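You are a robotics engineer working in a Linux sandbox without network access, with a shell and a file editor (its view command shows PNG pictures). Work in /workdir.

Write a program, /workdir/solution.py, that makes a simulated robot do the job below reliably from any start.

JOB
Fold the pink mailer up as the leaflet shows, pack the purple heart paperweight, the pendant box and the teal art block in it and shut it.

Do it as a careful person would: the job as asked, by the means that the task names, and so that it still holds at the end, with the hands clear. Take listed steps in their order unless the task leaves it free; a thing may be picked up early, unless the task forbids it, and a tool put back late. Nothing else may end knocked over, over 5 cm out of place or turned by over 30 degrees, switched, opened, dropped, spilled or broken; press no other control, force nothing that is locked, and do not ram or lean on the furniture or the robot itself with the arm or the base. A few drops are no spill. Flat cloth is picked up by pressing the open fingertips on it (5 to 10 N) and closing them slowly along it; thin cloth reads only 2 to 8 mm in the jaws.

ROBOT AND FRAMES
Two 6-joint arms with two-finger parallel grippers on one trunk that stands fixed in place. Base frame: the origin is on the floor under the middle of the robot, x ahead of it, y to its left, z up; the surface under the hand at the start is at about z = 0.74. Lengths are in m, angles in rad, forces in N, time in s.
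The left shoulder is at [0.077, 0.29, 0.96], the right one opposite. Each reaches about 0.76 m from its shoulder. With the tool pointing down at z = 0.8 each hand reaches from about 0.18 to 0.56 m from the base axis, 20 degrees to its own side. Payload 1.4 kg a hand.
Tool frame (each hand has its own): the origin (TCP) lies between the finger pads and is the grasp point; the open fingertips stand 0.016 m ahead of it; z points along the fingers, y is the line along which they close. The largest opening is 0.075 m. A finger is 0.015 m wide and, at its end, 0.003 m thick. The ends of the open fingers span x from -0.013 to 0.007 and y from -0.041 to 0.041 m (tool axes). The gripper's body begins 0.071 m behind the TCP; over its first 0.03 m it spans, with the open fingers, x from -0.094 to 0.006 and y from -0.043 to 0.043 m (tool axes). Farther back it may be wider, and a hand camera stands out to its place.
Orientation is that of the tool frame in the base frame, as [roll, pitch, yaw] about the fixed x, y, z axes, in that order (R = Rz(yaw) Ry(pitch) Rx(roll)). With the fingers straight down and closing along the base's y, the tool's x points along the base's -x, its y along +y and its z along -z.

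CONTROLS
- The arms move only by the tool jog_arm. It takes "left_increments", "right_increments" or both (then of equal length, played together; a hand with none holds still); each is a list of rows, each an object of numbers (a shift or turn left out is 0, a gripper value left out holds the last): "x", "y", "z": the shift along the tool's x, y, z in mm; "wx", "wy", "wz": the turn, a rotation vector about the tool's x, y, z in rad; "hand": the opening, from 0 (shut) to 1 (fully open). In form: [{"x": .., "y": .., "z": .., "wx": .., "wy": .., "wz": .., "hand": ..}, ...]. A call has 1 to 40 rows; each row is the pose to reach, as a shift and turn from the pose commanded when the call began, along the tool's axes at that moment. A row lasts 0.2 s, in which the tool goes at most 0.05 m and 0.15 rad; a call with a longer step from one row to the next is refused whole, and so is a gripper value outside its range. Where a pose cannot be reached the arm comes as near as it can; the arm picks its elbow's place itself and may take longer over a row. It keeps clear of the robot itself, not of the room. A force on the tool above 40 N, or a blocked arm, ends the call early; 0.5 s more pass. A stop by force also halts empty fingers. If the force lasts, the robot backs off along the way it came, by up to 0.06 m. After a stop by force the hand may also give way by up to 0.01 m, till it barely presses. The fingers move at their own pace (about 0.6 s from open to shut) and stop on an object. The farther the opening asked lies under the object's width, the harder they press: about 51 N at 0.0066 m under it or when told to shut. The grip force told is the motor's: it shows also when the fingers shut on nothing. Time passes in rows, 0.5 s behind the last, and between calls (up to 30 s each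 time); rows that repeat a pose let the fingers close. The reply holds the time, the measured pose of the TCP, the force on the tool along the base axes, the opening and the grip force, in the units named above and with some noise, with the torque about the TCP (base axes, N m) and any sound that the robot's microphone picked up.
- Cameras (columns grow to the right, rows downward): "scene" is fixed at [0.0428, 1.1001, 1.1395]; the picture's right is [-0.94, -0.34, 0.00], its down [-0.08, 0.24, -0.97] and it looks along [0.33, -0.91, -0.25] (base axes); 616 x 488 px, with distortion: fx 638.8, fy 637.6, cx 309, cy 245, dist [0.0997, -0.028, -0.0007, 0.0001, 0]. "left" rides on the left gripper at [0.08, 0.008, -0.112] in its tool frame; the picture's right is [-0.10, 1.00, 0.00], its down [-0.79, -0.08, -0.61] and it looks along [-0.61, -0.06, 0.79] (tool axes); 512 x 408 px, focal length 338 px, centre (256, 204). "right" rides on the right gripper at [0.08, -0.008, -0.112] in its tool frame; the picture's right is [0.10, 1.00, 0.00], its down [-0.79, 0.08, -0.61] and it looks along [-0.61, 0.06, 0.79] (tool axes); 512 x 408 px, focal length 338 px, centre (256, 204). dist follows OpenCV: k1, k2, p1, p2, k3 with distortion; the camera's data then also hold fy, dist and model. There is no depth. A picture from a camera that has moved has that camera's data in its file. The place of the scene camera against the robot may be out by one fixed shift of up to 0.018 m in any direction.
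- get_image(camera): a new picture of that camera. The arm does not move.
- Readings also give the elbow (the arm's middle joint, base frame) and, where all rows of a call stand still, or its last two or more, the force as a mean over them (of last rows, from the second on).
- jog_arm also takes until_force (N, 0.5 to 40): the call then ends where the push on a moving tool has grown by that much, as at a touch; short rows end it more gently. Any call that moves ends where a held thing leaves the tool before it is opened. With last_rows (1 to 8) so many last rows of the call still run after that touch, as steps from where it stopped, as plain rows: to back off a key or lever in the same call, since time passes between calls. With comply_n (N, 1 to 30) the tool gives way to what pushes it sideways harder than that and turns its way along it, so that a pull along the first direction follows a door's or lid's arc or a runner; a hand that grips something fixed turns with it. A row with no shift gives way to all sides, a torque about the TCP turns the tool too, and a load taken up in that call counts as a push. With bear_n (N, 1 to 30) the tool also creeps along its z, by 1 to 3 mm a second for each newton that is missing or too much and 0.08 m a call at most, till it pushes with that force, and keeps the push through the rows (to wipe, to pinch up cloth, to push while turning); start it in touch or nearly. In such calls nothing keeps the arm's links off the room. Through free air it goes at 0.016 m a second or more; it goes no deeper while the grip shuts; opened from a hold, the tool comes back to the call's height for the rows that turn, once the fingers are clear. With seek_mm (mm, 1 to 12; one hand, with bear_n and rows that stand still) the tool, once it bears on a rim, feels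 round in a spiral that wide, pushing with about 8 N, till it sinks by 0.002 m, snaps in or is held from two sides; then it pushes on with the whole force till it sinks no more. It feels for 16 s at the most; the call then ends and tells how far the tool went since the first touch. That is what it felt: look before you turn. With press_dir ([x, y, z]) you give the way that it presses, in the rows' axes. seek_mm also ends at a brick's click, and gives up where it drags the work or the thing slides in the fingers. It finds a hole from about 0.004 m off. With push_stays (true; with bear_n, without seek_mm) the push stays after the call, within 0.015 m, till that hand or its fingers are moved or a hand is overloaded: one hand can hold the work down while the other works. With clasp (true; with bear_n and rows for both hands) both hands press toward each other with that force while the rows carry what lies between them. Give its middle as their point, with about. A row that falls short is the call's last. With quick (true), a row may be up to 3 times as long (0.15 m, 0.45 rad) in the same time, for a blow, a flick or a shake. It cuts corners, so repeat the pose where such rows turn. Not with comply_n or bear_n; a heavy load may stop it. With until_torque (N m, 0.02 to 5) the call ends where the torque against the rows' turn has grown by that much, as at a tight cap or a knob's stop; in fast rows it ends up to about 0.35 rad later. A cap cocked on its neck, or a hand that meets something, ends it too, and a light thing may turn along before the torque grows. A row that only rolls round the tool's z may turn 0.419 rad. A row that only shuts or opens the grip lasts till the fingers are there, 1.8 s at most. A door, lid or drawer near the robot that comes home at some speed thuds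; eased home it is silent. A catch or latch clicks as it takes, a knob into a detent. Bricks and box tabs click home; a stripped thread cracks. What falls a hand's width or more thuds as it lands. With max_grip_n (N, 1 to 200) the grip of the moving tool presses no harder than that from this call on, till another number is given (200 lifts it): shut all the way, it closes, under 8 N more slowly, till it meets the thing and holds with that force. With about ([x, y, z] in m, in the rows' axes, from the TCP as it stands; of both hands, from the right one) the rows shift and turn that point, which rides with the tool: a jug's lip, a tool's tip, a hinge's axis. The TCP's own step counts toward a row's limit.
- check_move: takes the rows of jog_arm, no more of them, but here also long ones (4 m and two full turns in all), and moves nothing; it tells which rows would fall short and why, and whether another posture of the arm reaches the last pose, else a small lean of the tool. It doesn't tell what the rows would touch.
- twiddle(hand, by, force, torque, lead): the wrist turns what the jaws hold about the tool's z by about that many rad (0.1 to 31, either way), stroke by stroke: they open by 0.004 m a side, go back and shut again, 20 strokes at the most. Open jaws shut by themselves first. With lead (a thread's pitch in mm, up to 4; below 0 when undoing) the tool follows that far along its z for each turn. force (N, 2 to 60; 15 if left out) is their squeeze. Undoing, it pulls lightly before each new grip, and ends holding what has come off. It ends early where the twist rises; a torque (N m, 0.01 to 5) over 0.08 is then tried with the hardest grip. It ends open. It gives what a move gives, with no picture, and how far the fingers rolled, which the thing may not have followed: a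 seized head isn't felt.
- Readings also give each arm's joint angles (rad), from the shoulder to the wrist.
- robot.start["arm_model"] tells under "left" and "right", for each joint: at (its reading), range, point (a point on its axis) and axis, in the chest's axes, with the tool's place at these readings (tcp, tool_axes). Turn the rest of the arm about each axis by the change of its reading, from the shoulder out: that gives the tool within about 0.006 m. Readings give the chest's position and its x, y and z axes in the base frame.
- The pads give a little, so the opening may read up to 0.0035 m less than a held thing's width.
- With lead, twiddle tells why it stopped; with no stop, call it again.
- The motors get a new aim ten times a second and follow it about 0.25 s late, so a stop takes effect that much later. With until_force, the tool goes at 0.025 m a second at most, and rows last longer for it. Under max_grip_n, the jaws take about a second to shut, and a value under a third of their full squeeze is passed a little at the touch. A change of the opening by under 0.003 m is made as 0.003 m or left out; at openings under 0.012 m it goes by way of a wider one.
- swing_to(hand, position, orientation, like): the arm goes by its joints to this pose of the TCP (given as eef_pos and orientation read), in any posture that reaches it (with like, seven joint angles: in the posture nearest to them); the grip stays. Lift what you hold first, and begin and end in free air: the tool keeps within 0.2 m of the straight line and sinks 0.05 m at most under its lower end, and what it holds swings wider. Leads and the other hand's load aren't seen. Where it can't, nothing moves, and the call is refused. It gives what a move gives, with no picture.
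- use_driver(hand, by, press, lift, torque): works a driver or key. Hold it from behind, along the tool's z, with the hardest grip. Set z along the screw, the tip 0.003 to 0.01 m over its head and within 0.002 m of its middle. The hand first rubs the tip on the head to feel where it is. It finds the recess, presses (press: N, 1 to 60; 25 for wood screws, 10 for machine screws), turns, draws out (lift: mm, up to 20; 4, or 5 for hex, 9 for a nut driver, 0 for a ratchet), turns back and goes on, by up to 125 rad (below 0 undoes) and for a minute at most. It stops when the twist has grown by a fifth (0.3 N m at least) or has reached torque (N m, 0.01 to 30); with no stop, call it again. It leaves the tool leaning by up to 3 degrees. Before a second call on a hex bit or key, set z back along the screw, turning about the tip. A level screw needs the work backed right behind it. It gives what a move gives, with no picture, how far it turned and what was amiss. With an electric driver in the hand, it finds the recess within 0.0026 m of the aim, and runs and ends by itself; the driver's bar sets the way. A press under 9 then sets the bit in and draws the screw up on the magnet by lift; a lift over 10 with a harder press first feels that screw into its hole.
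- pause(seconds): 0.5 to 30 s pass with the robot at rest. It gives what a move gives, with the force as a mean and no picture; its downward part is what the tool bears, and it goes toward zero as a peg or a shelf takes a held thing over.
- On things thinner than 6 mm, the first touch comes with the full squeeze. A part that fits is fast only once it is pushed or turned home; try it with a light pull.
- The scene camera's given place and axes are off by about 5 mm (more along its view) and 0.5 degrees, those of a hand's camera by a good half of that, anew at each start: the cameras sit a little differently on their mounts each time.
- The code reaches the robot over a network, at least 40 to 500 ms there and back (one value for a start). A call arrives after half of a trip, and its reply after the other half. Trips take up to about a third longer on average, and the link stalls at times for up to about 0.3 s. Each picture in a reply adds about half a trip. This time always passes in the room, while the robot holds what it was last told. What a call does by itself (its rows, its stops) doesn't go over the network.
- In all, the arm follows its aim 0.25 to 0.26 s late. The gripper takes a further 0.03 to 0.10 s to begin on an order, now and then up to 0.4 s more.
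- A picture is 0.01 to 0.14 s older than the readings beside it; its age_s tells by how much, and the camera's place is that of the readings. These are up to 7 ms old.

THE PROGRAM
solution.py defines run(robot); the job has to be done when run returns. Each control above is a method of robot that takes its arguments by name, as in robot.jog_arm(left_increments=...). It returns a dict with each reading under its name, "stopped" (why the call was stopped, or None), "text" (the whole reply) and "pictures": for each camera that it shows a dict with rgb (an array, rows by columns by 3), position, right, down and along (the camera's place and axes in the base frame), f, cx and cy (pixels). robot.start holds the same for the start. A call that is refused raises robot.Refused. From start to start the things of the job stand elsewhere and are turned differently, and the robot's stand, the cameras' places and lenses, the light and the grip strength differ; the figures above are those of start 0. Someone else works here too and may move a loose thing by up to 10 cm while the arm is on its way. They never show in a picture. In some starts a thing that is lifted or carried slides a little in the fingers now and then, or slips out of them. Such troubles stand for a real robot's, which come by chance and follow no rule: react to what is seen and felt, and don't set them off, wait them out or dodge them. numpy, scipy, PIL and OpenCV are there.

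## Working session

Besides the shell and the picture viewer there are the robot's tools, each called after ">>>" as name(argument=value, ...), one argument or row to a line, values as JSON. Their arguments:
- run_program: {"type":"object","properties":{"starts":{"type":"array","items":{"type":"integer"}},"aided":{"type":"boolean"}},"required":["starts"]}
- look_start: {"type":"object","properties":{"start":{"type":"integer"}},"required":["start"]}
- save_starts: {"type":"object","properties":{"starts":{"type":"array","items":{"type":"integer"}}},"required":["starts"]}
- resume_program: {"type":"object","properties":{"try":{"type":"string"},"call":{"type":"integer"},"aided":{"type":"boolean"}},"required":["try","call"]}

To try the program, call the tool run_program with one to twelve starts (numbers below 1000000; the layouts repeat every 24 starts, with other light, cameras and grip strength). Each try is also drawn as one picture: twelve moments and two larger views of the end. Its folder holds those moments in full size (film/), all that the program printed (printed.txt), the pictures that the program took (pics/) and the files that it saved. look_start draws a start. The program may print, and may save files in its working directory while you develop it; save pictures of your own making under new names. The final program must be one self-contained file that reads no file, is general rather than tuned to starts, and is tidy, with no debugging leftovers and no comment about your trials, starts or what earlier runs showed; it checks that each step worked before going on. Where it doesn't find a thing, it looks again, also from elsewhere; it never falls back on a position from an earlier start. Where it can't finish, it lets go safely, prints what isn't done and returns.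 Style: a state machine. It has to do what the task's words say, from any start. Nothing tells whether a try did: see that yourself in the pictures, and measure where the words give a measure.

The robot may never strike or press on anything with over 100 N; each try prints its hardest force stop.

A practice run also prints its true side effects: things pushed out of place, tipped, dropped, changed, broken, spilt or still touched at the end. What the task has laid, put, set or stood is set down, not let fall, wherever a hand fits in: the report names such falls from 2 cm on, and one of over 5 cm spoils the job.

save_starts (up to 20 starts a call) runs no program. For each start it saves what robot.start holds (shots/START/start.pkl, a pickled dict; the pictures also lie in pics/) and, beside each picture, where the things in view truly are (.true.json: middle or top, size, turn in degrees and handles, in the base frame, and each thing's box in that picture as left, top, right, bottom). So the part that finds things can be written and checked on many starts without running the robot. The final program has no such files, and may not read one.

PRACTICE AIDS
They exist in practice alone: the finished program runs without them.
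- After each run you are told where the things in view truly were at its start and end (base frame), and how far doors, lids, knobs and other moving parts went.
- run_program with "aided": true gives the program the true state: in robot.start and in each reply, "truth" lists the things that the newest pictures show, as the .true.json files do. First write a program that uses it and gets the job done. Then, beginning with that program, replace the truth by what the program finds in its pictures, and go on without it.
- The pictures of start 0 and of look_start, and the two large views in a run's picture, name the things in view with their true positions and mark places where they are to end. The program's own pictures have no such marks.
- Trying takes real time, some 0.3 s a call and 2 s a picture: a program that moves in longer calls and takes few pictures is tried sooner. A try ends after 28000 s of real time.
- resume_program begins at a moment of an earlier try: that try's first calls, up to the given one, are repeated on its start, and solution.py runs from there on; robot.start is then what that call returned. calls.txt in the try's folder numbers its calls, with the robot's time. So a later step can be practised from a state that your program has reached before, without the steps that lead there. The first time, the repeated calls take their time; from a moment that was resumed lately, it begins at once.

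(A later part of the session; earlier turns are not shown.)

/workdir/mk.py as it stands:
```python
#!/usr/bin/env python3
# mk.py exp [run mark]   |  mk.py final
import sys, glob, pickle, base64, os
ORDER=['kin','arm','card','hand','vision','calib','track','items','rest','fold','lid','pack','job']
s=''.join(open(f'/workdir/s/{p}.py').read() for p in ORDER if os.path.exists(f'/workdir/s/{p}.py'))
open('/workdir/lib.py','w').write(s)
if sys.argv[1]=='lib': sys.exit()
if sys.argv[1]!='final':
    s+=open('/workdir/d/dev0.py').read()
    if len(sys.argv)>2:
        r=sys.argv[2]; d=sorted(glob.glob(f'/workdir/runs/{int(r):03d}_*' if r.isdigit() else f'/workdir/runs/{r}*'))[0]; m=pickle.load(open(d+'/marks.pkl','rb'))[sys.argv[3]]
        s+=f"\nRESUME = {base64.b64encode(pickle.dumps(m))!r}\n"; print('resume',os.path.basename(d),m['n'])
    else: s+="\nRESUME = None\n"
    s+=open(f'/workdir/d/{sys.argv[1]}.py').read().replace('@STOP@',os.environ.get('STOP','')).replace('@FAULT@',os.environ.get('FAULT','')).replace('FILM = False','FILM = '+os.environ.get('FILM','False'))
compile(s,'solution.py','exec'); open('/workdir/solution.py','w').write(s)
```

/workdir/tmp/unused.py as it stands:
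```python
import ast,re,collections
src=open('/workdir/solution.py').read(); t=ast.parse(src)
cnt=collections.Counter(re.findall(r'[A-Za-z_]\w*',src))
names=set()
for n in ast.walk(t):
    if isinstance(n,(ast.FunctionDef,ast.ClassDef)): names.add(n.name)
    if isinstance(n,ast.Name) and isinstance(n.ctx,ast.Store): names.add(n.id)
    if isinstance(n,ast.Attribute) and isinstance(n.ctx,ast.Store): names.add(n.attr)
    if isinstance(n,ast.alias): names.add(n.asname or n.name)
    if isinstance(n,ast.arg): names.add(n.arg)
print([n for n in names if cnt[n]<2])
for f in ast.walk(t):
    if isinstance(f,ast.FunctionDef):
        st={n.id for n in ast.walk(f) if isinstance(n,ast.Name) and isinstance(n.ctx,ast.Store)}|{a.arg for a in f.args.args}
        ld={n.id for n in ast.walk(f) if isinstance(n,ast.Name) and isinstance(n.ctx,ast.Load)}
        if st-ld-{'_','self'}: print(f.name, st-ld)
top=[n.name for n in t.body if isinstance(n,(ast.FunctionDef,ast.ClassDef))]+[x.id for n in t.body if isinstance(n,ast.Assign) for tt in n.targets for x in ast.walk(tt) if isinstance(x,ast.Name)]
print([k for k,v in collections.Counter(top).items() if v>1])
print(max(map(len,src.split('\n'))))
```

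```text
truly, at the end (base frame, m): pink mailer left wall top middle [0.442, 0.095, 0.799], turned to 93.2 degrees (shut 90.0, open 0.0); pink mailer right wall top middle [0.437, -0.075, 0.799], turned to 94.7 degrees (shut 90.0, open 0.0); pink mailer left lid wing middle [0.442, 0.085, 0.776], turned to 94.4 degrees (shut 90.0, open 0.0); pink mailer left outer wall middle [0.442, 0.099, 0.771], turned to 89.5 degrees (shut 90.0, open 0.0); pink mailer left inner wall middle [0.441, 0.091, 0.771], turned to 86.0 degrees (shut 90.0, open 0.0); pink mailer right outer wall middle [0.436, -0.078, 0.771], turned to 89.5 degrees (shut 90.0, open 0.0); pink mailer right lid wing middle [0.438, -0.064, 0.776], turned to 97.4 degrees (shut 90.0, open 0.0); pink mailer right inner wall middle [0.437, -0.071, 0.771], turned to 84.5 degrees (shut 90.0, open 0.0); pink mailer lid middle [0.439, 0.01, 0.797], turned to 91.5 degrees (shut 90.0, open 0.0); pink mailer front wall middle [0.387, 0.012, 0.77], turned to 89.3 degrees (shut 90.0, open 0.0); pink mailer tuck flap middle [0.39, 0.012, 0.769], turned to 88.1 degrees (shut 90.0, open 0.0); pink mailer back wall middle [0.49, 0.009, 0.771], turned to 91.2 degrees (shut 90.0, open 0.0); gold paste cup middle [0.36, 0.44, 0.768], turned -40.0 degrees; small riser cup middle [0.443, 0.44, 0.76], turned -20.0 degrees; red paste cup middle [0.526, 0.44, 0.768], turned -90.0 degrees; mailer leaflet middle [0.554, -0.525, 0.873], turned -120.0 degrees
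truly, parts that move: pink mailer right front ear turns from 90 (shut) to 0 (open) degrees: -0 at the start, -21.6 to 158.5 on the way, 89.4 at the end; pink mailer front wall turns from 90 (shut) to 0 (open) degrees: 0 at the start, 0 to 144.1 on the way, 89.3 at the end; pink mailer right outer wall turns from 90 (shut) to 0 (open) degrees: -0 at the start, -0.1 to 90.4 on the way, 89.5 at the end; pink mailer right wall top turns from 90 (shut) to 0 (open) degrees: -0 at the start, -0 to 95.3 on the way, 94.7 at the end; pink mailer left inner wall turns from 90 (shut) to 0 (open) degrees: -0 at the start, -0 to 111.5 on the way, 86 at the end; pink mailer left front ear turns from 90 (shut) to 0 (open) degrees: -0 at the start, -21.6 to 158.7 on the way, 89.4 at the end; pink mailer right inner wall turns from 90 (shut) to 0 (open) degrees: -0 at the start, -0 to 111.2 on the way, 84.5 at the end; pink mailer left wall top turns from 90 (shut) to 0 (open) degrees: -0 at the start, -0 to 95.3 on the way, 93.2 at the end
STOP 525 shut stopped in row 29 (left hand): the held thing left the tool; the commanded pose is now the
Trying to tuck the lid in: the lid jams
The mailer is folded, packed and shut.

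start 426: the program ran to its end; ended at 1015 s after 517 calls; force stops 0; side effects: none; picture: runs/096_start426/film.png
truly, at the start (base frame, m): pink mailer middle [0.418, -0.032, 0.741], turned -69.0 degrees; purple heart paperweight middle [0.47, 0.277, 0.748], turned -135.0 degrees; pink mailer inside top [0.421, -0.031, 0.743], turned -69.0 degrees; pendant box middle [0.597, 0.21, 0.748], turned -45.0 degrees; teal art block middle [0.446, -0.336, 0.748], turned -27.0 degrees; pink mailer left inner wall middle [0.352, 0.136, 0.741], turned to -0.0 degrees (shut 90.0, open 0.0); pink mailer left wall top middle [0.363, 0.107, 0.741], turned to -0.0 degrees (shut 90.0, open 0.0); pink mailer left outer wall middle [0.375, 0.077, 0.741], turned to -0.0 degrees (shut 90.0, open 0.0); pink mailer left back ear middle [0.452, 0.096, 0.741], turned to 0.0 degrees (shut 90.0, open 0.0); pink mailer left front ear middle [0.305, 0.039, 0.741], turned to -0.0 degrees (shut 90.0, open 0.0); pink mailer right front ear middle [0.383, -0.161, 0.741], turned to -0.0 degrees (shut 90.0, open 0.0); pink mailer front wall middle [0.343, -0.062, 0.741], turned to 0.0 degrees (shut 90.0, open 0.0); pink mailer left lid wing middle [0.531, 0.117, 0.741], turned to 0.0 degrees (shut 90.0, open 0.0); pink mailer right outer wall middle [0.461, -0.142, 0.741], turned to -0.0 degrees (shut 90.0, open 0.0); pink mailer right wall top middle [0.473, -0.172, 0.741], turned to -0.0 degrees (shut 90.0, open 0.0); pink mailer right inner wall middle [0.484, -0.201, 0.741], turned to -0.0 degrees (shut 90.0, open 0.0)
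truly, at the end (base frame, m): pink mailer middle [0.437, 0.006, 0.741], turned -94.0 degrees; pink mailer left wall top middle [0.442, 0.091, 0.799], turned to 92.5 degrees (shut 90.0, open 0.0); pink mailer right wall top middle [0.431, -0.079, 0.799], turned to 93.6 degrees (shut 90.0, open 0.0); pink mailer left lid wing middle [0.443, 0.081, 0.776], turned to 96.8 degrees (shut 90.0, open 0.0); pink mailer left outer wall middle [0.442, 0.095, 0.771], turned to 89.5 degrees (shut 90.0, open 0.0); pink mailer left inner wall middle [0.442, 0.087, 0.771], turned to 86.8 degrees (shut 90.0, open 0.0); pink mailer right outer wall middle [0.431, -0.082, 0.771], turned to 89.5 degrees (shut 90.0, open 0.0); pink mailer right lid wing middle [0.433, -0.067, 0.776], turned to 98.8 degrees (shut 90.0, open 0.0); pink mailer right inner wall middle [0.431, -0.075, 0.771], turned to 85.6 degrees (shut 90.0, open 0.0); pink mailer lid middle [0.437, 0.006, 0.797], turned to 91.4 degrees (shut 90.0, open 0.0); pink mailer front wall middle [0.385, 0.01, 0.77], turned to 89.2 degrees (shut 90.0, open 0.0); pink mailer tuck flap middle [0.388, 0.009, 0.769], turned to 88.1 degrees (shut 90.0, open 0.0); pink mailer back wall middle [0.487, 0.003, 0.771], turned to 91.2 degrees (shut 90.0, open 0.0); mailer leaflet middle [0.645, -0.478, 0.873], turned -103.0 degrees
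truly, parts that move: pink mailer left inner wall turns from 90 (shut) to 0 (open) degrees: -0 at the start, -0 to 111.8 on the way, 86.8 at the end; pink mailer left wall top turns from 90 (shut) to 0 (open) degrees: -0 at the start, -0 to 94.9 on the way, 92.5 at the end; pink mailer left outer wall turns from 90 (shut) to 0 (open) degrees: -0 at the start, -0 to 90.2 on the way, 89.5 at the end; pink mailer left back ear turns from 90 (shut) to 0 (open) degrees: 0 at the start, -0.1 to 166.5 on the way, 89.5 at the end; pink mailer left front ear turns from 90 (shut) to 0 (open) degrees: -0 at the start, -22.1 to 158.4 on the way, 89.4 at the end; pink mailer right front ear turns from 90 (shut) to 0 (open) degrees: -0 at the start, -22.1 to 157.9 on the way, 89.4 at the end; pink mailer front wall turns from 90 (shut) to 0 (open) degrees: 0 at the start, 0 to 144.3 on the way, 89.2 at the end; pink mailer left lid wing turns from 90 (shut) to 0 (open) degrees: 0 at the start, -0.1 to 172 on the way, 96.8 at the end
The mailer is folded, packed and shut.

start 427: the program ran to its end; ended at 1086 s after 540 calls; force stops 0; side effects: none; picture: runs/096_start427/film.png
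truly, at the start (base frame, m): pink mailer middle [0.364, -0.106, 0.741], turned -57.0 degrees; purple heart paperweight middle [0.512, 0.234, 0.748], turned 60.0 degrees; pink mailer inside top [0.368, -0.104, 0.743], turned -57.0 degrees; pendant box middle [0.374, 0.136, 0.748], turned 159.0 degrees; teal art block middle [0.38, -0.367, 0.748], turned 121.0 degrees; pink mailer left back ear middle [0.371, 0.027, 0.741], turned to 0.0 degrees (shut 90.0, open 0.0); pink mailer left inner wall middle [0.265, 0.045, 0.741], turned to -0.0 degrees (shut 90.0, open 0.0); pink mailer left wall top middle [0.282, 0.019, 0.741], turned to -0.0 degrees (shut 90.0, open 0.0); pink mailer left outer wall middle [0.3, -0.008, 0.741], turned to -0.0 degrees (shut 90.0, open 0.0); pink mailer right front ear middle [0.357, -0.239, 0.741], turned to -0.0 degrees (shut 90.0, open 0.0); pink mailer left lid wing middle [0.444, 0.064, 0.741], turned to 0.0 degrees (shut 90.0, open 0.0); pink mailer front wall middle [0.297, -0.15, 0.741], turned to 0.0 degrees (shut 90.0, open 0.0); pink mailer right outer wall middle [0.429, -0.204, 0.741], turned to -0.0 degrees (shut 90.0, open 0.0); pink mailer right wall top middle [0.447, -0.231, 0.741], turned to -0.0 degrees (shut 90.0, open 0.0); pink mailer left front ear middle [0.239, -0.06, 0.741], turned to -0.0 degrees (shut 90.0, open 0.0); pink mailer right inner wall middle [0.464, -0.258, 0.741], turned to -0.0 degrees (shut 90.0, open 0.0)
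truly, at the end (base frame, m): pink mailer left wall top middle [0.446, 0.084, 0.799], turned to 94.2 degrees (shut 90.0, open 0.0); pink mailer right wall top middle [0.451, -0.087, 0.799], turned to 94.9 degrees (shut 90.0, open 0.0); pink mailer left outer wall middle [0.446, 0.087, 0.771], turned to 89.5 degrees (shut 90.0, open 0.0); pink mailer left lid wing middle [0.447, 0.073, 0.776], turned to 97.3 degrees (shut 90.0, open 0.0); pink mailer left inner wall middle [0.446, 0.08, 0.771], turned to 85.1 degrees (shut 90.0, open 0.0); pink mailer right outer wall middle [0.451, -0.09, 0.771], turned to 89.5 degrees (shut 90.0, open 0.0); pink mailer right lid wing middle [0.452, -0.076, 0.776], turned to 97.5 degrees (shut 90.0, open 0.0); pink mailer right inner wall middle [0.451, -0.083, 0.771], turned to 84.4 degrees (shut 90.0, open 0.0); pink mailer lid middle [0.449, -0.001, 0.797], turned to 91.5 degrees (shut 90.0, open 0.0); pink mailer front wall middle [0.397, -0.003, 0.77], turned to 89.2 degrees (shut 90.0, open 0.0); pink mailer tuck flap middle [0.4, -0.003, 0.769], turned to 88.0 degrees (shut 90.0, open 0.0); pink mailer back wall middle [0.5, 0.0, 0.771], turned to 91.2 degrees (shut 90.0, open 0.0); gold paste cup middle [0.36, 0.44, 0.768], turned -40.0 degrees; small riser cup middle [0.443, 0.44, 0.76], turned -20.0 degrees; red paste cup middle [0.526, 0.44, 0.768], turned -90.0 degrees; small riser cup middle [0.36, 0.525, 0.76], turned -90.0 degrees
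truly, parts that move: pink mailer left back ear turns from 90 (shut) to 0 (open) degrees: 0 at the start, -0.1 to 166.1 on the way, 89.5 at the end; pink mailer left inner wall turns from 90 (shut) to 0 (open) degrees: -0 at the start, -0 to 110.7 on the way, 85.1 at the end; pink mailer left wall top turns from 90 (shut) to 0 (open) degrees: -0 at the start, -0 to 95.3 on the way, 94.2 at the end; pink mailer left outer wall turns from 90 (shut) to 0 (open) degrees: -0 at the start, -0 to 90.1 on the way, 89.5 at the end; pink mailer right front ear turns from 90 (shut) to 0 (open) degrees: -0 at the start, -23.9 to 158 on the way, 89.4 at the end; pink mailer left lid wing turns from 90 (shut) to 0 (open) degrees: 0 at the start, -0.4 to 172 on the way, 97.3 at the end; pink mailer front wall turns from 90 (shut) to 0 (open) degrees: 0 at the start, 0 to 144.9 on the way, 89.2 at the end; pink mailer right outer wall turns from 90 (shut) to 0 (open) degrees: -0 at the start, -0 to 90.3 on the way, 89.5 at the end
The mailer is folded, packed and shut.

start 428: the program ran to its end; ended at 1004 s after 528 calls; force stops 0; side effects: none; picture: runs/096_start428/film.png
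truly, at the start (base frame, m): pink mailer middle [0.442, -0.065, 0.741], turned -71.0 degrees; purple heart paperweight middle [0.706, 0.207, 0.748], turned -86.0 degrees; pink mailer inside top [0.446, -0.064, 0.743], turned -71.0 degrees; pendant box middle [0.502, 0.212, 0.748], turned -105.0 degrees; teal art block middle [0.478, -0.402, 0.748], turned -74.0 degrees; pink mailer right front ear middle [0.402, -0.193, 0.741], turned to -0.0 degrees (shut 90.0, open 0.0); pink mailer left inner wall middle [0.383, 0.106, 0.741], turned to -0.0 degrees (shut 90.0, open 0.0); pink mailer front wall middle [0.366, -0.091, 0.741], turned to 0.0 degrees (shut 90.0, open 0.0); pink mailer left wall top middle [0.393, 0.076, 0.741], turned to -0.0 degrees (shut 90.0, open 0.0); pink mailer left outer wall middle [0.404, 0.046, 0.741], turned to -0.0 degrees (shut 90.0, open 0.0); pink mailer right outer wall middle [0.48, -0.176, 0.741], turned to -0.0 degrees (shut 90.0, open 0.0); pink mailer right wall top middle [0.491, -0.207, 0.741], turned to -0.0 degrees (shut 90.0, open 0.0); pink mailer left front ear middle [0.332, 0.01, 0.741], turned to -0.0 degrees (shut 90.0, open 0.0); pink mailer left back ear middle [0.482, 0.062, 0.741], turned to 0.0 degrees (shut 90.0, open 0.0); pink mailer right inner wall middle [0.501, -0.237, 0.741], turned to -0.0 degrees (shut 90.0, open 0.0); pink mailer right back ear middle [0.552, -0.141, 0.741], turned to 0.0 degrees (shut 90.0, open 0.0)
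truly, at the end (base frame, m): pink mailer left wall top middle [0.425, 0.084, 0.799], turned to 93.8 degrees (shut 90.0, open 0.0); pink mailer right wall top middle [0.425, -0.086, 0.799], turned to 94.9 degrees (shut 90.0, open 0.0); pink mailer left outer wall middle [0.425, 0.088, 0.771], turned to 89.5 degrees (shut 90.0, open 0.0); pink mailer left lid wing middle [0.426, 0.074, 0.776], turned to 96.7 degrees (shut 90.0, open 0.0); pink mailer left inner wall middle [0.425, 0.08, 0.771], turned to 85.5 degrees (shut 90.0, open 0.0); pink mailer right outer wall middle [0.425, -0.089, 0.771], turned to 89.5 degrees (shut 90.0, open 0.0); pink mailer right lid wing middle [0.426, -0.075, 0.776], turned to 97.5 degrees (shut 90.0, open 0.0); pink mailer right inner wall middle [0.425, -0.082, 0.771], turned to 84.4 degrees (shut 90.0, open 0.0); pink mailer lid middle [0.426, -0.001, 0.797], turned to 91.5 degrees (shut 90.0, open 0.0); pink mailer front wall middle [0.373, -0.001, 0.77], turned to 89.2 degrees (shut 90.0, open 0.0); pink mailer tuck flap middle [0.377, -0.001, 0.769], turned to 88.1 degrees (shut 90.0, open 0.0); pink mailer back wall middle [0.476, -0.001, 0.771], turned to 91.2 degrees (shut 90.0, open 0.0); gold paste cup middle [0.41, 0.44, 0.768], turned -40.0 degrees; small riser cup middle [0.493, 0.44, 0.76], turned -20.0 degrees; red paste cup middle [0.576, 0.44, 0.768], turned -90.0 degrees; small riser cup middle [0.41, 0.525, 0.76], turned -90.0 degrees
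truly, parts that move: pink mailer right front ear turns from 90 (shut) to 0 (open) degrees: -0 at the start, -26.5 to 157.9 on the way, 89.4 at the end; pink mailer left inner wall turns from 90 (shut) to 0 (open) degrees: -0 at the start, -0 to 111.1 on the way, 85.5 at the end; pink mailer front wall turns from 90 (shut) to 0 (open) degrees: 0 at the start, 0 to 145.9 on the way, 89.2 at the end; pink mailer left wall top turns from 90 (shut) to 0 (open) degrees: -0 at the start, -0 to 95 on the way, 93.8 at the end; pink mailer left outer wall turns from 90 (shut) to 0 (open) degrees: -0 at the start, -0 to 90.5 on the way, 89.5 at the end; pink mailer right outer wall turns from 90 (shut) to 0 (open) degrees: -0 at the start, -0.1 to 90.4 on the way, 89.5 at the end; pink mailer right wall top turns from 90 (shut) to 0 (open) degrees: -0 at the start, -0 to 95.2 on the way, 94.9 at the end; pink mailer left front ear turns from 90 (shut) to 0 (open) degrees: -0 at the start, -26.5 to 157.9 on the way, 89.4 at the end
STOP 312 lock_side.side_wall.seat stopped in row 4 (left hand): the force on the tool changed by as much as was asked; the c
The mailer is folded, packed and shut.

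start 429: the program ran to its end; ended at 960 s after 501 calls; force stops 0; side effects: none; picture: runs/096_start429/film.png
truly, at the start (base frame, m): pink mailer middle [0.424, -0.103, 0.741], turned -85.0 degrees; purple heart paperweight middle [0.331, 0.224, 0.748], turned -52.0 degrees; pink mailer inside top [0.428, -0.103, 0.743], turned -85.0 degrees; pendant box middle [0.499, 0.125, 0.748], turned 123.0 degrees; teal art block middle [0.415, -0.444, 0.748], turned -122.0 degrees; pink mailer right front ear middle [0.355, -0.218, 0.741], turned to -0.0 degrees (shut 90.0, open 0.0); pink mailer left inner wall middle [0.407, 0.077, 0.741], turned to -0.0 degrees (shut 90.0, open 0.0); pink mailer front wall middle [0.344, -0.111, 0.741], turned to 0.0 degrees (shut 90.0, open 0.0); pink mailer right outer wall middle [0.435, -0.22, 0.741], turned to -0.0 degrees (shut 90.0, open 0.0); pink mailer left front ear middle [0.335, -0.004, 0.741], turned to -0.0 degrees (shut 90.0, open 0.0); pink mailer left wall top middle [0.41, 0.046, 0.741], turned to -0.0 degrees (shut 90.0, open 0.0); pink mailer right wall top middle [0.438, -0.253, 0.741], turned to -0.0 degrees (shut 90.0, open 0.0); pink mailer left outer wall middle [0.413, 0.014, 0.741], turned to -0.0 degrees (shut 90.0, open 0.0); pink mailer right inner wall middle [0.441, -0.284, 0.741], turned to -0.0 degrees (shut 90.0, open 0.0); pink mailer right back ear middle [0.513, -0.203, 0.741], turned to 0.0 degrees (shut 90.0, open 0.0); pink mailer left back ear middle [0.493, 0.011, 0.741], turned to 0.0 degrees (shut 90.0, open 0.0)
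truly, at the end (base frame, m): pink mailer left wall top middle [0.435, 0.074, 0.799], turned to 93.8 degrees (shut 90.0, open 0.0); pink mailer right wall top middle [0.446, -0.096, 0.799], turned to 94.9 degrees (shut 90.0, open 0.0); pink mailer left outer wall middle [0.435, 0.077, 0.771], turned to 89.5 degrees (shut 90.0, open 0.0); pink mailer left lid wing middle [0.437, 0.063, 0.776], turned to 96.8 degrees (shut 90.0, open 0.0); pink mailer left inner wall middle [0.435, 0.07, 0.771], turned to 85.4 degrees (shut 90.0, open 0.0); pink mailer right outer wall middle [0.446, -0.1, 0.771], turned to 89.5 degrees (shut 90.0, open 0.0); pink mailer right lid wing middle [0.446, -0.085, 0.776], turned to 97.2 degrees (shut 90.0, open 0.0); pink mailer right inner wall middle [0.446, -0.092, 0.771], turned to 84.4 degrees (shut 90.0, open 0.0); pink mailer lid middle [0.441, -0.011, 0.797], turned to 91.5 degrees (shut 90.0, open 0.0); pink mailer front wall middle [0.389, -0.015, 0.77], turned to 89.3 degrees (shut 90.0, open 0.0); pink mailer tuck flap middle [0.392, -0.014, 0.769], turned to 88.0 degrees (shut 90.0, open 0.0); pink mailer back wall middle [0.491, -0.008, 0.771], turned to 91.2 degrees (shut 90.0, open 0.0); gold paste cup middle [0.36, 0.44, 0.768], turned -40.0 degrees; red paste cup middle [0.526, 0.44, 0.768], turned -90.0 degrees; small riser cup middle [0.36, 0.525, 0.76], turned -90.0 degrees; silver paste cup middle [0.443, 0.525, 0.768], turned 10.0 degrees
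truly, parts that move: pink mailer right front ear turns from 90 (shut) to 0 (open) degrees: -0 at the start, -21.8 to 156.8 on the way, 89.4 at the end; pink mailer left inner wall turns from 90 (shut) to 0 (open) degrees: -0 at the start, -0 to 111 on the way, 85.4 at the end; pink mailer front wall turns from 90 (shut) to 0 (open) degrees: 0 at the start, 0 to 144.2 on the way, 89.3 at the end; pink mailer right outer wall turns from 90 (shut) to 0 (open) degrees: -0 at the start, -0 to 90.4 on the way, 89.5 at the end; pink mailer left front ear turns from 90 (shut) to 0 (open) degrees: -0 at the start, -21.8 to 159.1 on the way, 89.4 at the end; pink mailer left wall top turns from 90 (shut) to 0 (open) degrees: -0 at the start, -0 to 95.2 on the way, 93.8 at the end; pink mailer right wall top turns from 90 (shut) to 0 (open) degrees: -0 at the start, -0 to 95.2 on the way, 94.9 at the end; pink mailer left outer wall turns from 90 (shut) to 0 (open) degrees: -0 at the start, -0 to 90.2 on the way, 89.5 at the end
The mailer is folded, packed and shut.

start 430: the program ran to its end; ended at 1076 s after 531 calls; force stops 0; side effects: none; picture: runs/096_start430/film.png
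truly, at the start (base frame, m): pink mailer middle [0.411, 0.013, 0.741], turned -71.0 degrees; purple heart paperweight middle [0.484, 0.335, 0.748], turned -84.0 degrees; pink mailer inside top [0.415, 0.015, 0.743], turned -71.0 degrees; pendant box middle [0.469, 0.238, 0.748], turned -150.0 degrees; teal art block middle [0.458, -0.329, 0.748], turned -156.0 degrees; pink mailer right front ear middle [0.372, -0.114, 0.741], turned to -0.0 degrees (shut 90.0, open 0.0); pink mailer front wall middle [0.335, -0.013, 0.741], turned to 0.0 degrees (shut 90.0, open 0.0); pink mailer right outer wall middle [0.45, -0.098, 0.741], turned to -0.0 degrees (shut 90.0, open 0.0); pink mailer right wall top middle [0.46, -0.128, 0.741], turned to -0.0 degrees (shut 90.0, open 0.0); pink mailer left front ear middle [0.301, 0.089, 0.741], turned to -0.0 degrees (shut 90.0, open 0.0); pink mailer left wall top middle [0.362, 0.155, 0.741], turned to -0.0 degrees (shut 90.0, open 0.0); pink mailer left inner wall middle [0.351, 0.184, 0.741], turned to -0.0 degrees (shut 90.0, open 0.0); pink mailer left outer wall middle [0.372, 0.124, 0.741], turned to -0.0 degrees (shut 90.0, open 0.0); pink mailer right inner wall middle [0.47, -0.158, 0.741], turned to -0.0 degrees (shut 90.0, open 0.0); pink mailer right back ear middle [0.521, -0.062, 0.741], turned to 0.0 degrees (shut 90.0, open 0.0); pink mailer left back ear middle [0.45, 0.141, 0.741], turned to 0.0 degrees (shut 90.0, open 0.0)
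truly, at the end (base frame, m): pink mailer left wall top middle [0.414, 0.079, 0.799], turned to 92.9 degrees (shut 90.0, open 0.0); pink mailer right wall top middle [0.414, -0.091, 0.799], turned to 94.8 degrees (shut 90.0, open 0.0); pink mailer left outer wall middle [0.414, 0.083, 0.771], turned to 89.5 degrees (shut 90.0, open 0.0); pink mailer left lid wing middle [0.415, 0.068, 0.776], turned to 97.5 degrees (shut 90.0, open 0.0); pink mailer left inner wall middle [0.414, 0.075, 0.771], turned to 86.4 degrees (shut 90.0, open 0.0); pink mailer right outer wall middle [0.414, -0.095, 0.771], turned to 89.5 degrees (shut 90.0, open 0.0); pink mailer right lid wing middle [0.415, -0.08, 0.776], turned to 98.7 degrees (shut 90.0, open 0.0); pink mailer right inner wall middle [0.414, -0.087, 0.771], turned to 84.4 degrees (shut 90.0, open 0.0); pink mailer lid middle [0.414, -0.006, 0.797], turned to 91.5 degrees (shut 90.0, open 0.0); pink mailer front wall middle [0.362, -0.006, 0.77], turned to 89.2 degrees (shut 90.0, open 0.0); pink mailer tuck flap middle [0.365, -0.006, 0.769], turned to 88.1 degrees (shut 90.0, open 0.0); pink mailer back wall middle [0.465, -0.006, 0.771], turned to 91.2 degrees (shut 90.0, open 0.0); gold paste cup middle [0.41, 0.49, 0.768], turned -40.0 degrees; small riser cup middle [0.493, 0.49, 0.76], turned -20.0 degrees
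truly, parts that move: pink mailer right front ear turns from 90 (shut) to 0 (open) degrees: -0 at the start, -24.2 to 156.9 on the way, 89.4 at the end; pink mailer front wall turns from 90 (shut) to 0 (open) degrees: 0 at the start, 0 to 145.1 on the way, 89.2 at the end; pink mailer right outer wall turns from 90 (shut) to 0 (open) degrees: -0 at the start, -0.1 to 90.4 on the way, 89.5 at the end; pink mailer right wall top turns from 90 (shut) to 0 (open) degrees: -0 at the start, -0 to 95.3 on the way, 94.8 at the end; pink mailer left front ear turns from 90 (shut) to 0 (open) degrees: -0 at the start, -24.2 to 158.5 on the way, 89.4 at the end; pink mailer left wall top turns from 90 (shut) to 0 (open) degrees: -0 at the start, -0.1 to 95.2 on the way, 92.9 at the end; pink mailer left inner wall turns from 90 (shut) to 0 (open) degrees: -0 at the start, -0 to 110.9 on the way, 86.4 at the end; pink mailer left outer wall turns from 90 (shut) to 0 (open) degrees: -0 at the start, -0 to 90.4 on the way, 89.5 at the end
Trying to tuck the lid in: the lid jams
The mailer is folded, packed and shut.

start 431: the program ran to its end; ended at 1092 s after 544 calls; force stops 0; side effects: none; picture: runs/096_start431/film.png
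truly, at the start (base frame, m): pink mailer middle [0.396, -0.119, 0.741], turned -106.0 degrees; purple heart paperweight middle [0.417, 0.199, 0.748], turned -88.0 degrees; pink mailer inside top [0.399, -0.121, 0.743], turned -106.0 degrees; pendant box middle [0.552, 0.044, 0.748], turned -87.0 degrees; teal art block middle [0.433, -0.371, 0.748], turned -26.0 degrees; pink mailer left front ear middle [0.35, 0.006, 0.741], turned to -0.0 degrees (shut 90.0, open 0.0); pink mailer right front ear middle [0.29, -0.2, 0.741], turned to -0.0 degrees (shut 90.0, open 0.0); pink mailer front wall middle [0.319, -0.097, 0.741], turned to 0.0 degrees (shut 90.0, open 0.0); pink mailer right outer wall middle [0.363, -0.232, 0.741], turned to -0.0 degrees (shut 90.0, open 0.0); pink mailer right wall top middle [0.354, -0.263, 0.741], turned to -0.0 degrees (shut 90.0, open 0.0); pink mailer left outer wall middle [0.428, -0.007, 0.741], turned to -0.0 degrees (shut 90.0, open 0.0); pink mailer right inner wall middle [0.345, -0.293, 0.741], turned to -0.0 degrees (shut 90.0, open 0.0); pink mailer left wall top middle [0.438, 0.024, 0.741], turned to -0.0 degrees (shut 90.0, open 0.0); pink mailer left inner wall middle [0.446, 0.055, 0.741], turned to -0.0 degrees (shut 90.0, open 0.0); pink mailer right back ear middle [0.441, -0.245, 0.741], turned to 0.0 degrees (shut 90.0, open 0.0); pink mailer back wall middle [0.473, -0.142, 0.741], turned to -0.0 degrees (shut 90.0, open 0.0)
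truly, at the end (base frame, m): pink mailer right wall top middle [0.428, -0.097, 0.799], turned to 94.7 degrees (shut 90.0, open 0.0); pink mailer left wall top middle [0.436, 0.074, 0.799], turned to 94.2 degrees (shut 90.0, open 0.0); pink mailer right outer wall middle [0.427, -0.1, 0.771], turned to 89.5 degrees (shut 90.0, open 0.0); pink mailer left outer wall middle [0.436, 0.077, 0.771], turned to 89.5 degrees (shut 90.0, open 0.0); pink mailer left lid wing middle [0.437, 0.062, 0.776], turned to 98.6 degrees (shut 90.0, open 0.0); pink mailer right lid wing middle [0.429, -0.086, 0.776], turned to 97.2 degrees (shut 90.0, open 0.0); pink mailer left inner wall middle [0.436, 0.07, 0.771], turned to 85.0 degrees (shut 90.0, open 0.0); pink mailer right inner wall middle [0.428, -0.093, 0.771], turned to 84.6 degrees (shut 90.0, open 0.0); pink mailer lid middle [0.432, -0.012, 0.797], turned to 91.5 degrees (shut 90.0, open 0.0); pink mailer front wall middle [0.38, -0.009, 0.77], turned to 89.2 degrees (shut 90.0, open 0.0); pink mailer tuck flap middle [0.383, -0.009, 0.769], turned to 88.1 degrees (shut 90.0, open 0.0); pink mailer back wall middle [0.483, -0.014, 0.771], turned to 91.2 degrees (shut 90.0, open 0.0); gold paste cup middle [0.41, 0.39, 0.768], turned -40.0 degrees; small riser cup middle [0.493, 0.39, 0.76], turned -20.0 degrees; red paste cup middle [0.576, 0.39, 0.768], turned -90.0 degrees; small riser cup middle [0.41, 0.475, 0.76], turned -90.0 degrees
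truly, parts that move: pink mailer left front ear turns from 90 (shut) to 0 (open) degrees: -0 at the start, -14.2 to 158.1 on the way, 89.4 at the end; pink mailer right front ear turns from 90 (shut) to 0 (open) degrees: -0 at the start, -14.2 to 159.2 on the way, 89.5 at the end; pink mailer front wall turns from 90 (shut) to 0 (open) degrees: 0 at the start, 0 to 141.6 on the way, 89.2 at the end; pink mailer right outer wall turns from 90 (shut) to 0 (open) degrees: -0 at the start, -0 to 90.4 on the way, 89.5 at the end; pink mailer right wall top turns from 90 (shut) to 0 (open) degrees: -0 at the start, -0 to 95.2 on the way, 94.7 at the end; pink mailer left outer wall turns from 90 (shut) to 0 (open) degrees: -0 at the start, -0.1 to 90 on the way, 89.5 at the end; pink mailer right inner wall turns from 90 (shut) to 0 (open) degrees: -0 at the start, -0 to 110.8 on the way, 84.6 at the end; pink mailer left wall top turns from 90 (shut) to 0 (open) degrees: -0 at the start, -0 to 95.2 on the way, 94.2 at the end
Trying to move the purple heart paperweight out of the way: the purple heart paperweight is not between the fingers
The mailer is folded, packed and shut.
```

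```bash
cd /workdir; for d in runs/096_*; do echo $d $(grep "HELD placed" $d/trace.txt | tail -1 | cut -c20-) $(grep ^SEQ $d/trace.txt | grep -o pack_three | wc -l); done; cp -r s s_bak096; ./py mk.py final; ./py tmp/unused.py; cp solution.py tmp/final_a.py; tail -5 solution.py; grep -n "print(" solution.py; grep -nE "^\s*#|  # " solution.py | cut -c1-190
```

```text
runs/096_start420 {'purp': [-26, -18, 11, 0], 'pend': [20, 27, 11, 0], 'teal': [25, -18, 11, 0]} 3
runs/096_start421 {'purp': [-24, -11, 11, 0], 'pend': [24, 27, 11, 0], 'teal': [26, -18, 12, 0]} 3
runs/096_start422 {'purp': [-38, -10, 11, 0], 'pend': [24, 28, 11, 0], 'teal': [26, -17, 12, 0]} 3
runs/096_start423 {'purp': [-38, -12, 11, 0], 'pend': [23, 28, 11, 0], 'teal': [27, -17, 11, 0]} 3
runs/096_start424 {'purp': [-25, -20, 11, 0], 'pend': [24, 28, 11, 0], 'teal': [27, -18, 11, 0]} 3
runs/096_start425 {'purp': [-39, -12, 11, 0], 'pend': [24, 27, 11, 0], 'teal': [26, -18, 11, 1]} 3
runs/096_start426 {'purp': [-39, -17, 11, 0], 'pend': [23, 27, 11, 0], 'teal': [24, -18, 11, 0]} 3
runs/096_start427 {'purp': [-25, -8, 11, 0], 'pend': [22, 28, 11, 0], 'teal': [26, -18, 11, 0]} 3
runs/096_start428 {'purp': [-26, -18, 11, 0], 'pend': [23, 28, 11, 0], 'teal': [26, -17, 12, 0]} 3
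runs/096_start429 {'purp': [-29, -19, 11, 0], 'pend': [23, 27, 11, 0], 'teal': [22, -19, 12, 1]} 3
runs/096_start430 {'purp': [-41, -18, 11, 0], 'pend': [24, 27, 11, 0], 'teal': [23, -18, 11, 0]} 3
runs/096_start431 {'purp': [-25, -18, 11, 0], 'pend': [24, 26, 11, 0], 'teal': [29, -18, 11, 1]} 3
['__getitem__']
[]
177
            print(f'Stopped: {failure}. Not done:', '; '.join(state.name for state in self.plan))


def run(robot):
    Job(robot).run()
2027:            print(f'Trying to {state.name}: {failure}')
2041:            print('The mailer is folded, packed and shut.')
2044:            print(f'Stopped: {failure}. Not done:', '; '.join(state.name for state in self.plan))
84:        self.range[2, 0] = .45  # a straight elbow cannot be steered
124:# ---- The arms ------------------------------------------------------------------------------------
296:# ---- The model of the mailer ---------------------------------------------------------------------
298:# The mailer's frame: origin under the middle of its floor, x along the long side, y towards the lid.
418:# ---- Moves of one hand ---------------------------------------------------------------------------
571:# ---- Seeing the flat blank -----------------------------------------------------------------------
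724:# ---- Calibration ---------------------------------------------------------------------------------
727:# Camera places about the work place (ahead, to the arm's own side, up) and where the picture's down points.
814:# ---- Following the mailer as it is folded --------------------------------------------------------
943:# ---- Seeing the things to pack -------------------------------------------------------------------
963:# Where a thing is lowered into the mailer, the hand's lean, how far it is then slid back, and the limits within which it has to lie (mm).
1099:# ---- Sliding the flat blank ----------------------------------------------------------------------
1137:# ---- Folding the walls ---------------------------------------------------------------------------
1342:        except Slipped:  # card has settled between the other hand's fingers
1368:        with suppress(Slipped):  # the inner wall may snap in ahead of the finger
1389:        for height in (28, 33, 37, 40):  # rising lifts a tab that scrapes on the floor
1397:            if again and not 11 <= hand.arm.squeeze <= 18:  # the fingers stick, too tight or too loose
1434:# ---- Shutting the lid ----------------------------------------------------------------------------
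1506:            with suppress(Slipped):  # the lid may lag behind the finger
1525:# ---- Moving and packing the things ---------------------------------------------------------------
1528:# From where a hand looks over the table: ahead, to its own side, the bearing of its camera and its lean.
1591:        self.beyond = None  # how far each cell is from the bare table
1673:        if self.overhang(T) > .005 or mailer.angles['front'] > 20 and hand.sign * T[1, 3] > .08:  # the arm would reach across the lid
1676:        ahead = min(apply(hand.arm.chain.fk(q), np.array([CAMERA, TIP]))[:, 0] - [.184, .232])  # of the robot's own body
1824:        if hand.arm.gap < gap - .0015:  # the fingers are wedged between walls
1903:# ---- The state machine ---------------------------------------------------------------------------
1905:# What a state does, how to tell that it is done, which parts of the mailer it may bend and to which angles it should bring them.
1984:        astray *= 1 + min(self.tries[self.plan[0].name], 3) * self.failed  # a step that has failed gets a more exact place
2018:                item.lose()  # it takes a look from above to tell how it lies in the mailer
2032:            if item.packed:  # it goes where the mailer goes
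```

>>> run_program(
  starts=[1008,2041,3074,4107,5140,6173,7206,8239,9272,10305,11338,12371],
)

```text
start 1008: the program ran to its end; ended at 1126 s after 561 calls; force stops 0; side effects: none; picture: runs/097_start1008/film.png
truly, at the start (base frame, m): pink mailer middle [0.405, -0.06, 0.741], turned -68.0 degrees; purple heart paperweight middle [0.484, 0.293, 0.748], turned 101.0 degrees; pink mailer inside top [0.408, -0.058, 0.743], turned -68.0 degrees; pendant box middle [0.691, 0.121, 0.748], turned 87.0 degrees; teal art block middle [0.436, -0.408, 0.748], turned 35.0 degrees; pink mailer left inner wall middle [0.337, 0.109, 0.741], turned to -0.0 degrees (shut 90.0, open 0.0); pink mailer left wall top middle [0.349, 0.08, 0.741], turned to -0.0 degrees (shut 90.0, open 0.0); pink mailer left outer wall middle [0.361, 0.05, 0.741], turned to -0.0 degrees (shut 90.0, open 0.0); pink mailer left front ear middle [0.291, 0.011, 0.741], turned to -0.0 degrees (shut 90.0, open 0.0); pink mailer left back ear middle [0.438, 0.069, 0.741], turned to 0.0 degrees (shut 90.0, open 0.0); pink mailer front wall middle [0.33, -0.089, 0.741], turned to 0.0 degrees (shut 90.0, open 0.0); pink mailer left lid wing middle [0.517, 0.091, 0.741], turned to 0.0 degrees (shut 90.0, open 0.0); pink mailer back wall middle [0.479, -0.03, 0.741], turned to -0.0 degrees (shut 90.0, open 0.0); pink mailer lid middle [0.553, 0.0, 0.741], turned to -0.0 degrees (shut 90.0, open 0.0); pink mailer right front ear middle [0.371, -0.189, 0.741], turned to -0.0 degrees (shut 90.0, open 0.0); pink mailer right outer wall middle [0.448, -0.169, 0.741], turned to -0.0 degrees (shut 90.0, open 0.0)
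truly, at the end (base frame, m): pink mailer middle [0.477, 0.005, 0.741], turned -109.0 degrees; purple heart paperweight middle [0.48, 0.046, 0.751], turned 117.0 degrees; pendant box middle [0.494, -0.026, 0.751], turned 161.0 degrees; teal art block middle [0.45, -0.011, 0.751], turned -18.0 degrees; gold paste cup middle [0.41, 0.49, 0.768], turned -40.0 degrees; small riser cup middle [0.41, 0.575, 0.76], turned -90.0 degrees; small riser cup middle [0.493, 0.49, 0.76], turned -20.0 degrees; silver paste cup middle [0.493, 0.575, 0.768], turned 10.0 degrees; pink mailer right wall top middle [0.449, -0.076, 0.799], turned to 94.9 degrees (shut 90.0, open 0.0); pink mailer right lid wing middle [0.451, -0.064, 0.813], turned to 97.4 degrees (shut 90.0, open 0.0); pink mailer right outer wall middle [0.448, -0.079, 0.771], turned to 89.6 degrees (shut 90.0, open 0.0); pink mailer tuck flap middle [0.427, 0.022, 0.85], turned to 60.4 degrees (shut 90.0, open 0.0); pink mailer right inner wall middle [0.451, -0.072, 0.771], turned to 84.4 degrees (shut 90.0, open 0.0); red paste cup middle [0.576, 0.49, 0.768], turned -90.0 degrees; pink mailer left front ear middle [0.477, 0.095, 0.769], turned to 89.4 degrees (shut 90.0, open 0.0); pink mailer left lid wing middle [0.498, 0.076, 0.813], turned to 98.2 degrees (shut 90.0, open 0.0)
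truly, parts that move: pink mailer left inner wall turns from 90 (shut) to 0 (open) degrees: -0 at the start, -0 to 111.3 on the way, 86.1 at the end; pink mailer left wall top turns from 90 (shut) to 0 (open) degrees: -0 at the start, -0 to 95.2 on the way, 93.2 at the end; pink mailer left outer wall turns from 90 (shut) to 0 (open) degrees: -0 at the start, -0 to 90.4 on the way, 89.5 at the end; pink mailer left front ear turns from 90 (shut) to 0 (open) degrees: -0 at the start, -22.1 to 158.2 on the way, 89.4 at the end; pink mailer left back ear turns from 90 (shut) to 0 (open) degrees: 0 at the start, -0.1 to 165.8 on the way, 89.5 at the end; pink mailer front wall turns from 90 (shut) to 0 (open) degrees: 0 at the start, 0 to 144.3 on the way, 90.6 at the end; pink mailer left lid wing turns from 90 (shut) to 0 (open) degrees: 0 at the start, -0.3 to 172 on the way, 98.2 at the end; pink mailer back wall turns from 90 (shut) to 0 (open) degrees: -0 at the start, -0 to 91.3 on the way, 91.3 at the end
Trying to tuck the lid in: the lid jams
Trying to tuck the lid in: the lid jams
Stopped: could not tuck the lid in. Not done: tuck the lid in; press the lid home

start 2041: the program ran to its end; ended at 1244 s after 545 calls; force stops 0; side effects: none; picture: runs/097_start2041/film.png
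truly, at the start (base frame, m): pink mailer middle [0.47, -0.022, 0.741], turned -97.0 degrees; purple heart paperweight middle [0.373, 0.234, 0.748], turned 162.0 degrees; pink mailer inside top [0.474, -0.023, 0.743], turned -97.0 degrees; pendant box middle [0.624, 0.162, 0.748], turned 97.0 degrees; teal art block middle [0.36, -0.284, 0.748], turned 119.0 degrees; pink mailer right front ear middle [0.378, -0.119, 0.741], turned to -0.0 degrees (shut 90.0, open 0.0); pink mailer front wall middle [0.39, -0.012, 0.741], turned to 0.0 degrees (shut 90.0, open 0.0); pink mailer right outer wall middle [0.455, -0.139, 0.741], turned to -0.0 degrees (shut 90.0, open 0.0); pink mailer right wall top middle [0.451, -0.171, 0.741], turned to -0.0 degrees (shut 90.0, open 0.0); pink mailer right inner wall middle [0.447, -0.202, 0.741], turned to -0.0 degrees (shut 90.0, open 0.0); gold paste cup middle [0.41, 0.49, 0.768], turned -40.0 degrees; small riser cup middle [0.41, 0.575, 0.76], turned -90.0 degrees; pink mailer right back ear middle [0.535, -0.139, 0.741], turned to 0.0 degrees (shut 90.0, open 0.0); pink mailer left front ear middle [0.405, 0.094, 0.741], turned to -0.0 degrees (shut 90.0, open 0.0); small riser cup middle [0.493, 0.49, 0.76], turned -20.0 degrees; pink mailer back wall middle [0.55, -0.032, 0.741], turned to -0.0 degrees (shut 90.0, open 0.0)
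truly, at the end (base frame, m): pink mailer left wall top middle [0.424, 0.076, 0.799], turned to 93.4 degrees (shut 90.0, open 0.0); pink mailer right wall top middle [0.424, -0.094, 0.799], turned to 94.8 degrees (shut 90.0, open 0.0); pink mailer left outer wall middle [0.424, 0.079, 0.771], turned to 89.5 degrees (shut 90.0, open 0.0); pink mailer left lid wing middle [0.425, 0.064, 0.776], turned to 99.6 degrees (shut 90.0, open 0.0); pink mailer left inner wall middle [0.424, 0.072, 0.771], turned to 85.9 degrees (shut 90.0, open 0.0); pink mailer right outer wall middle [0.424, -0.098, 0.771], turned to 89.5 degrees (shut 90.0, open 0.0); pink mailer right lid wing middle [0.425, -0.083, 0.776], turned to 98.2 degrees (shut 90.0, open 0.0); pink mailer right inner wall middle [0.424, -0.091, 0.771], turned to 84.5 degrees (shut 90.0, open 0.0); pink mailer lid middle [0.424, -0.009, 0.797], turned to 91.5 degrees (shut 90.0, open 0.0); pink mailer front wall middle [0.372, -0.009, 0.77], turned to 89.3 degrees (shut 90.0, open 0.0); pink mailer tuck flap middle [0.375, -0.009, 0.769], turned to 88.0 degrees (shut 90.0, open 0.0); pink mailer back wall middle [0.475, -0.009, 0.771], turned to 91.2 degrees (shut 90.0, open 0.0); gold paste cup middle [0.41, 0.49, 0.768], turned -40.0 degrees
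truly, parts that move: pink mailer right front ear turns from 90 (shut) to 0 (open) degrees: -0 at the start, -23.4 to 157.8 on the way, 89.4 at the end; pink mailer front wall turns from 90 (shut) to 0 (open) degrees: 0 at the start, 0 to 144.8 on the way, 89.3 at the end; pink mailer right outer wall turns from 90 (shut) to 0 (open) degrees: -0 at the start, -0.1 to 90.1 on the way, 89.5 at the end; pink mailer right wall top turns from 90 (shut) to 0 (open) degrees: -0 at the start, -0 to 95.3 on the way, 94.8 at the end; pink mailer right inner wall turns from 90 (shut) to 0 (open) degrees: -0 at the start, -0 to 111.2 on the way, 84.5 at the end; pink mailer right back ear turns from 90 (shut) to 0 (open) degrees: 0 at the start, 0 to 150.3 on the way, 89.5 at the end; pink mailer left front ear turns from 90 (shut) to 0 (open) degrees: -0 at the start, -23.4 to 156.8 on the way, 89.4 at the end; pink mailer back wall turns from 90 (shut) to 0 (open) degrees: -0 at the start, -0 to 91.3 on the way, 91.2 at the end
The mailer is folded, packed and shut.

start 3074: the program ran to its end; ended at 1077 s after 575 calls; force stops 0; side effects: mailer is still touched; picture: runs/097_start3074/film.png
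truly, at the start (base frame, m): pink mailer middle [0.328, -0.011, 0.741], turned -105.0 degrees; purple heart paperweight middle [0.401, 0.273, 0.748], turned 40.0 degrees; pink mailer inside top [0.332, -0.012, 0.743], turned -105.0 degrees; pendant box middle [0.573, 0.104, 0.748], turned -58.0 degrees; teal art block middle [0.355, -0.29, 0.748], turned -56.0 degrees; pink mailer left front ear middle [0.279, 0.112, 0.741], turned to -0.0 degrees (shut 90.0, open 0.0); pink mailer left wall top middle [0.366, 0.134, 0.741], turned to -0.0 degrees (shut 90.0, open 0.0); pink mailer left inner wall middle [0.374, 0.164, 0.741], turned to -0.0 degrees (shut 90.0, open 0.0); pink mailer left outer wall middle [0.358, 0.102, 0.741], turned to -0.0 degrees (shut 90.0, open 0.0); pink mailer right front ear middle [0.225, -0.095, 0.741], turned to -0.0 degrees (shut 90.0, open 0.0); pink mailer right outer wall middle [0.299, -0.125, 0.741], turned to -0.0 degrees (shut 90.0, open 0.0); pink mailer right wall top middle [0.291, -0.156, 0.741], turned to -0.0 degrees (shut 90.0, open 0.0); pink mailer front wall middle [0.251, 0.009, 0.741], turned to 0.0 degrees (shut 90.0, open 0.0); pink mailer right inner wall middle [0.283, -0.187, 0.741], turned to -0.0 degrees (shut 90.0, open 0.0); pink mailer left back ear middle [0.432, 0.073, 0.741], turned to 0.0 degrees (shut 90.0, open 0.0); pink mailer right back ear middle [0.378, -0.135, 0.741], turned to 0.0 degrees (shut 90.0, open 0.0)
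truly, at the end (base frame, m): purple heart paperweight middle [0.234, 0.304, 0.801], turned 133.0 degrees; pendant box middle [0.25, 0.349, 0.774], turned 100.0 degrees; teal art block middle [0.261, 0.303, 0.77], turned 10.0 degrees; pink mailer left lid wing middle [0.233, 0.338, 0.927], turned to 95.7 degrees (shut 90.0, open 0.0); pink mailer left wall top middle [0.2, 0.318, 0.91], turned to 93.7 degrees (shut 90.0, open 0.0); pink mailer tuck flap middle [0.323, 0.328, 0.904], turned to 74.6 degrees (shut 90.0, open 0.0); pink mailer lid middle [0.284, 0.366, 0.876], turned to 22.5 degrees (shut 90.0, open 0.0); pink mailer left outer wall middle [0.177, 0.314, 0.893], turned to 89.5 degrees (shut 90.0, open 0.0); pink mailer back wall middle [0.225, 0.375, 0.827], turned to 89.8 degrees (shut 90.0, open 0.0); pink mailer front wall middle [0.242, 0.273, 0.826], turned to 89.8 degrees (shut 90.0, open 0.0); pink mailer right lid wing middle [0.33, 0.355, 0.814], turned to 95.4 degrees (shut 90.0, open 0.0); pink mailer right wall top middle [0.311, 0.338, 0.781], turned to 92.3 degrees (shut 90.0, open 0.0); pink mailer right inner wall middle [0.287, 0.334, 0.765], turned to 87.5 degrees (shut 90.0, open 0.0); gold paste cup middle [0.31, 0.49, 0.768], turned -40.0 degrees; mailer leaflet middle [0.548, -0.483, 0.873], turned -96.0 degrees; alcohol dropper middle [0.559, 0.49, 0.789], turned -90.0 degrees
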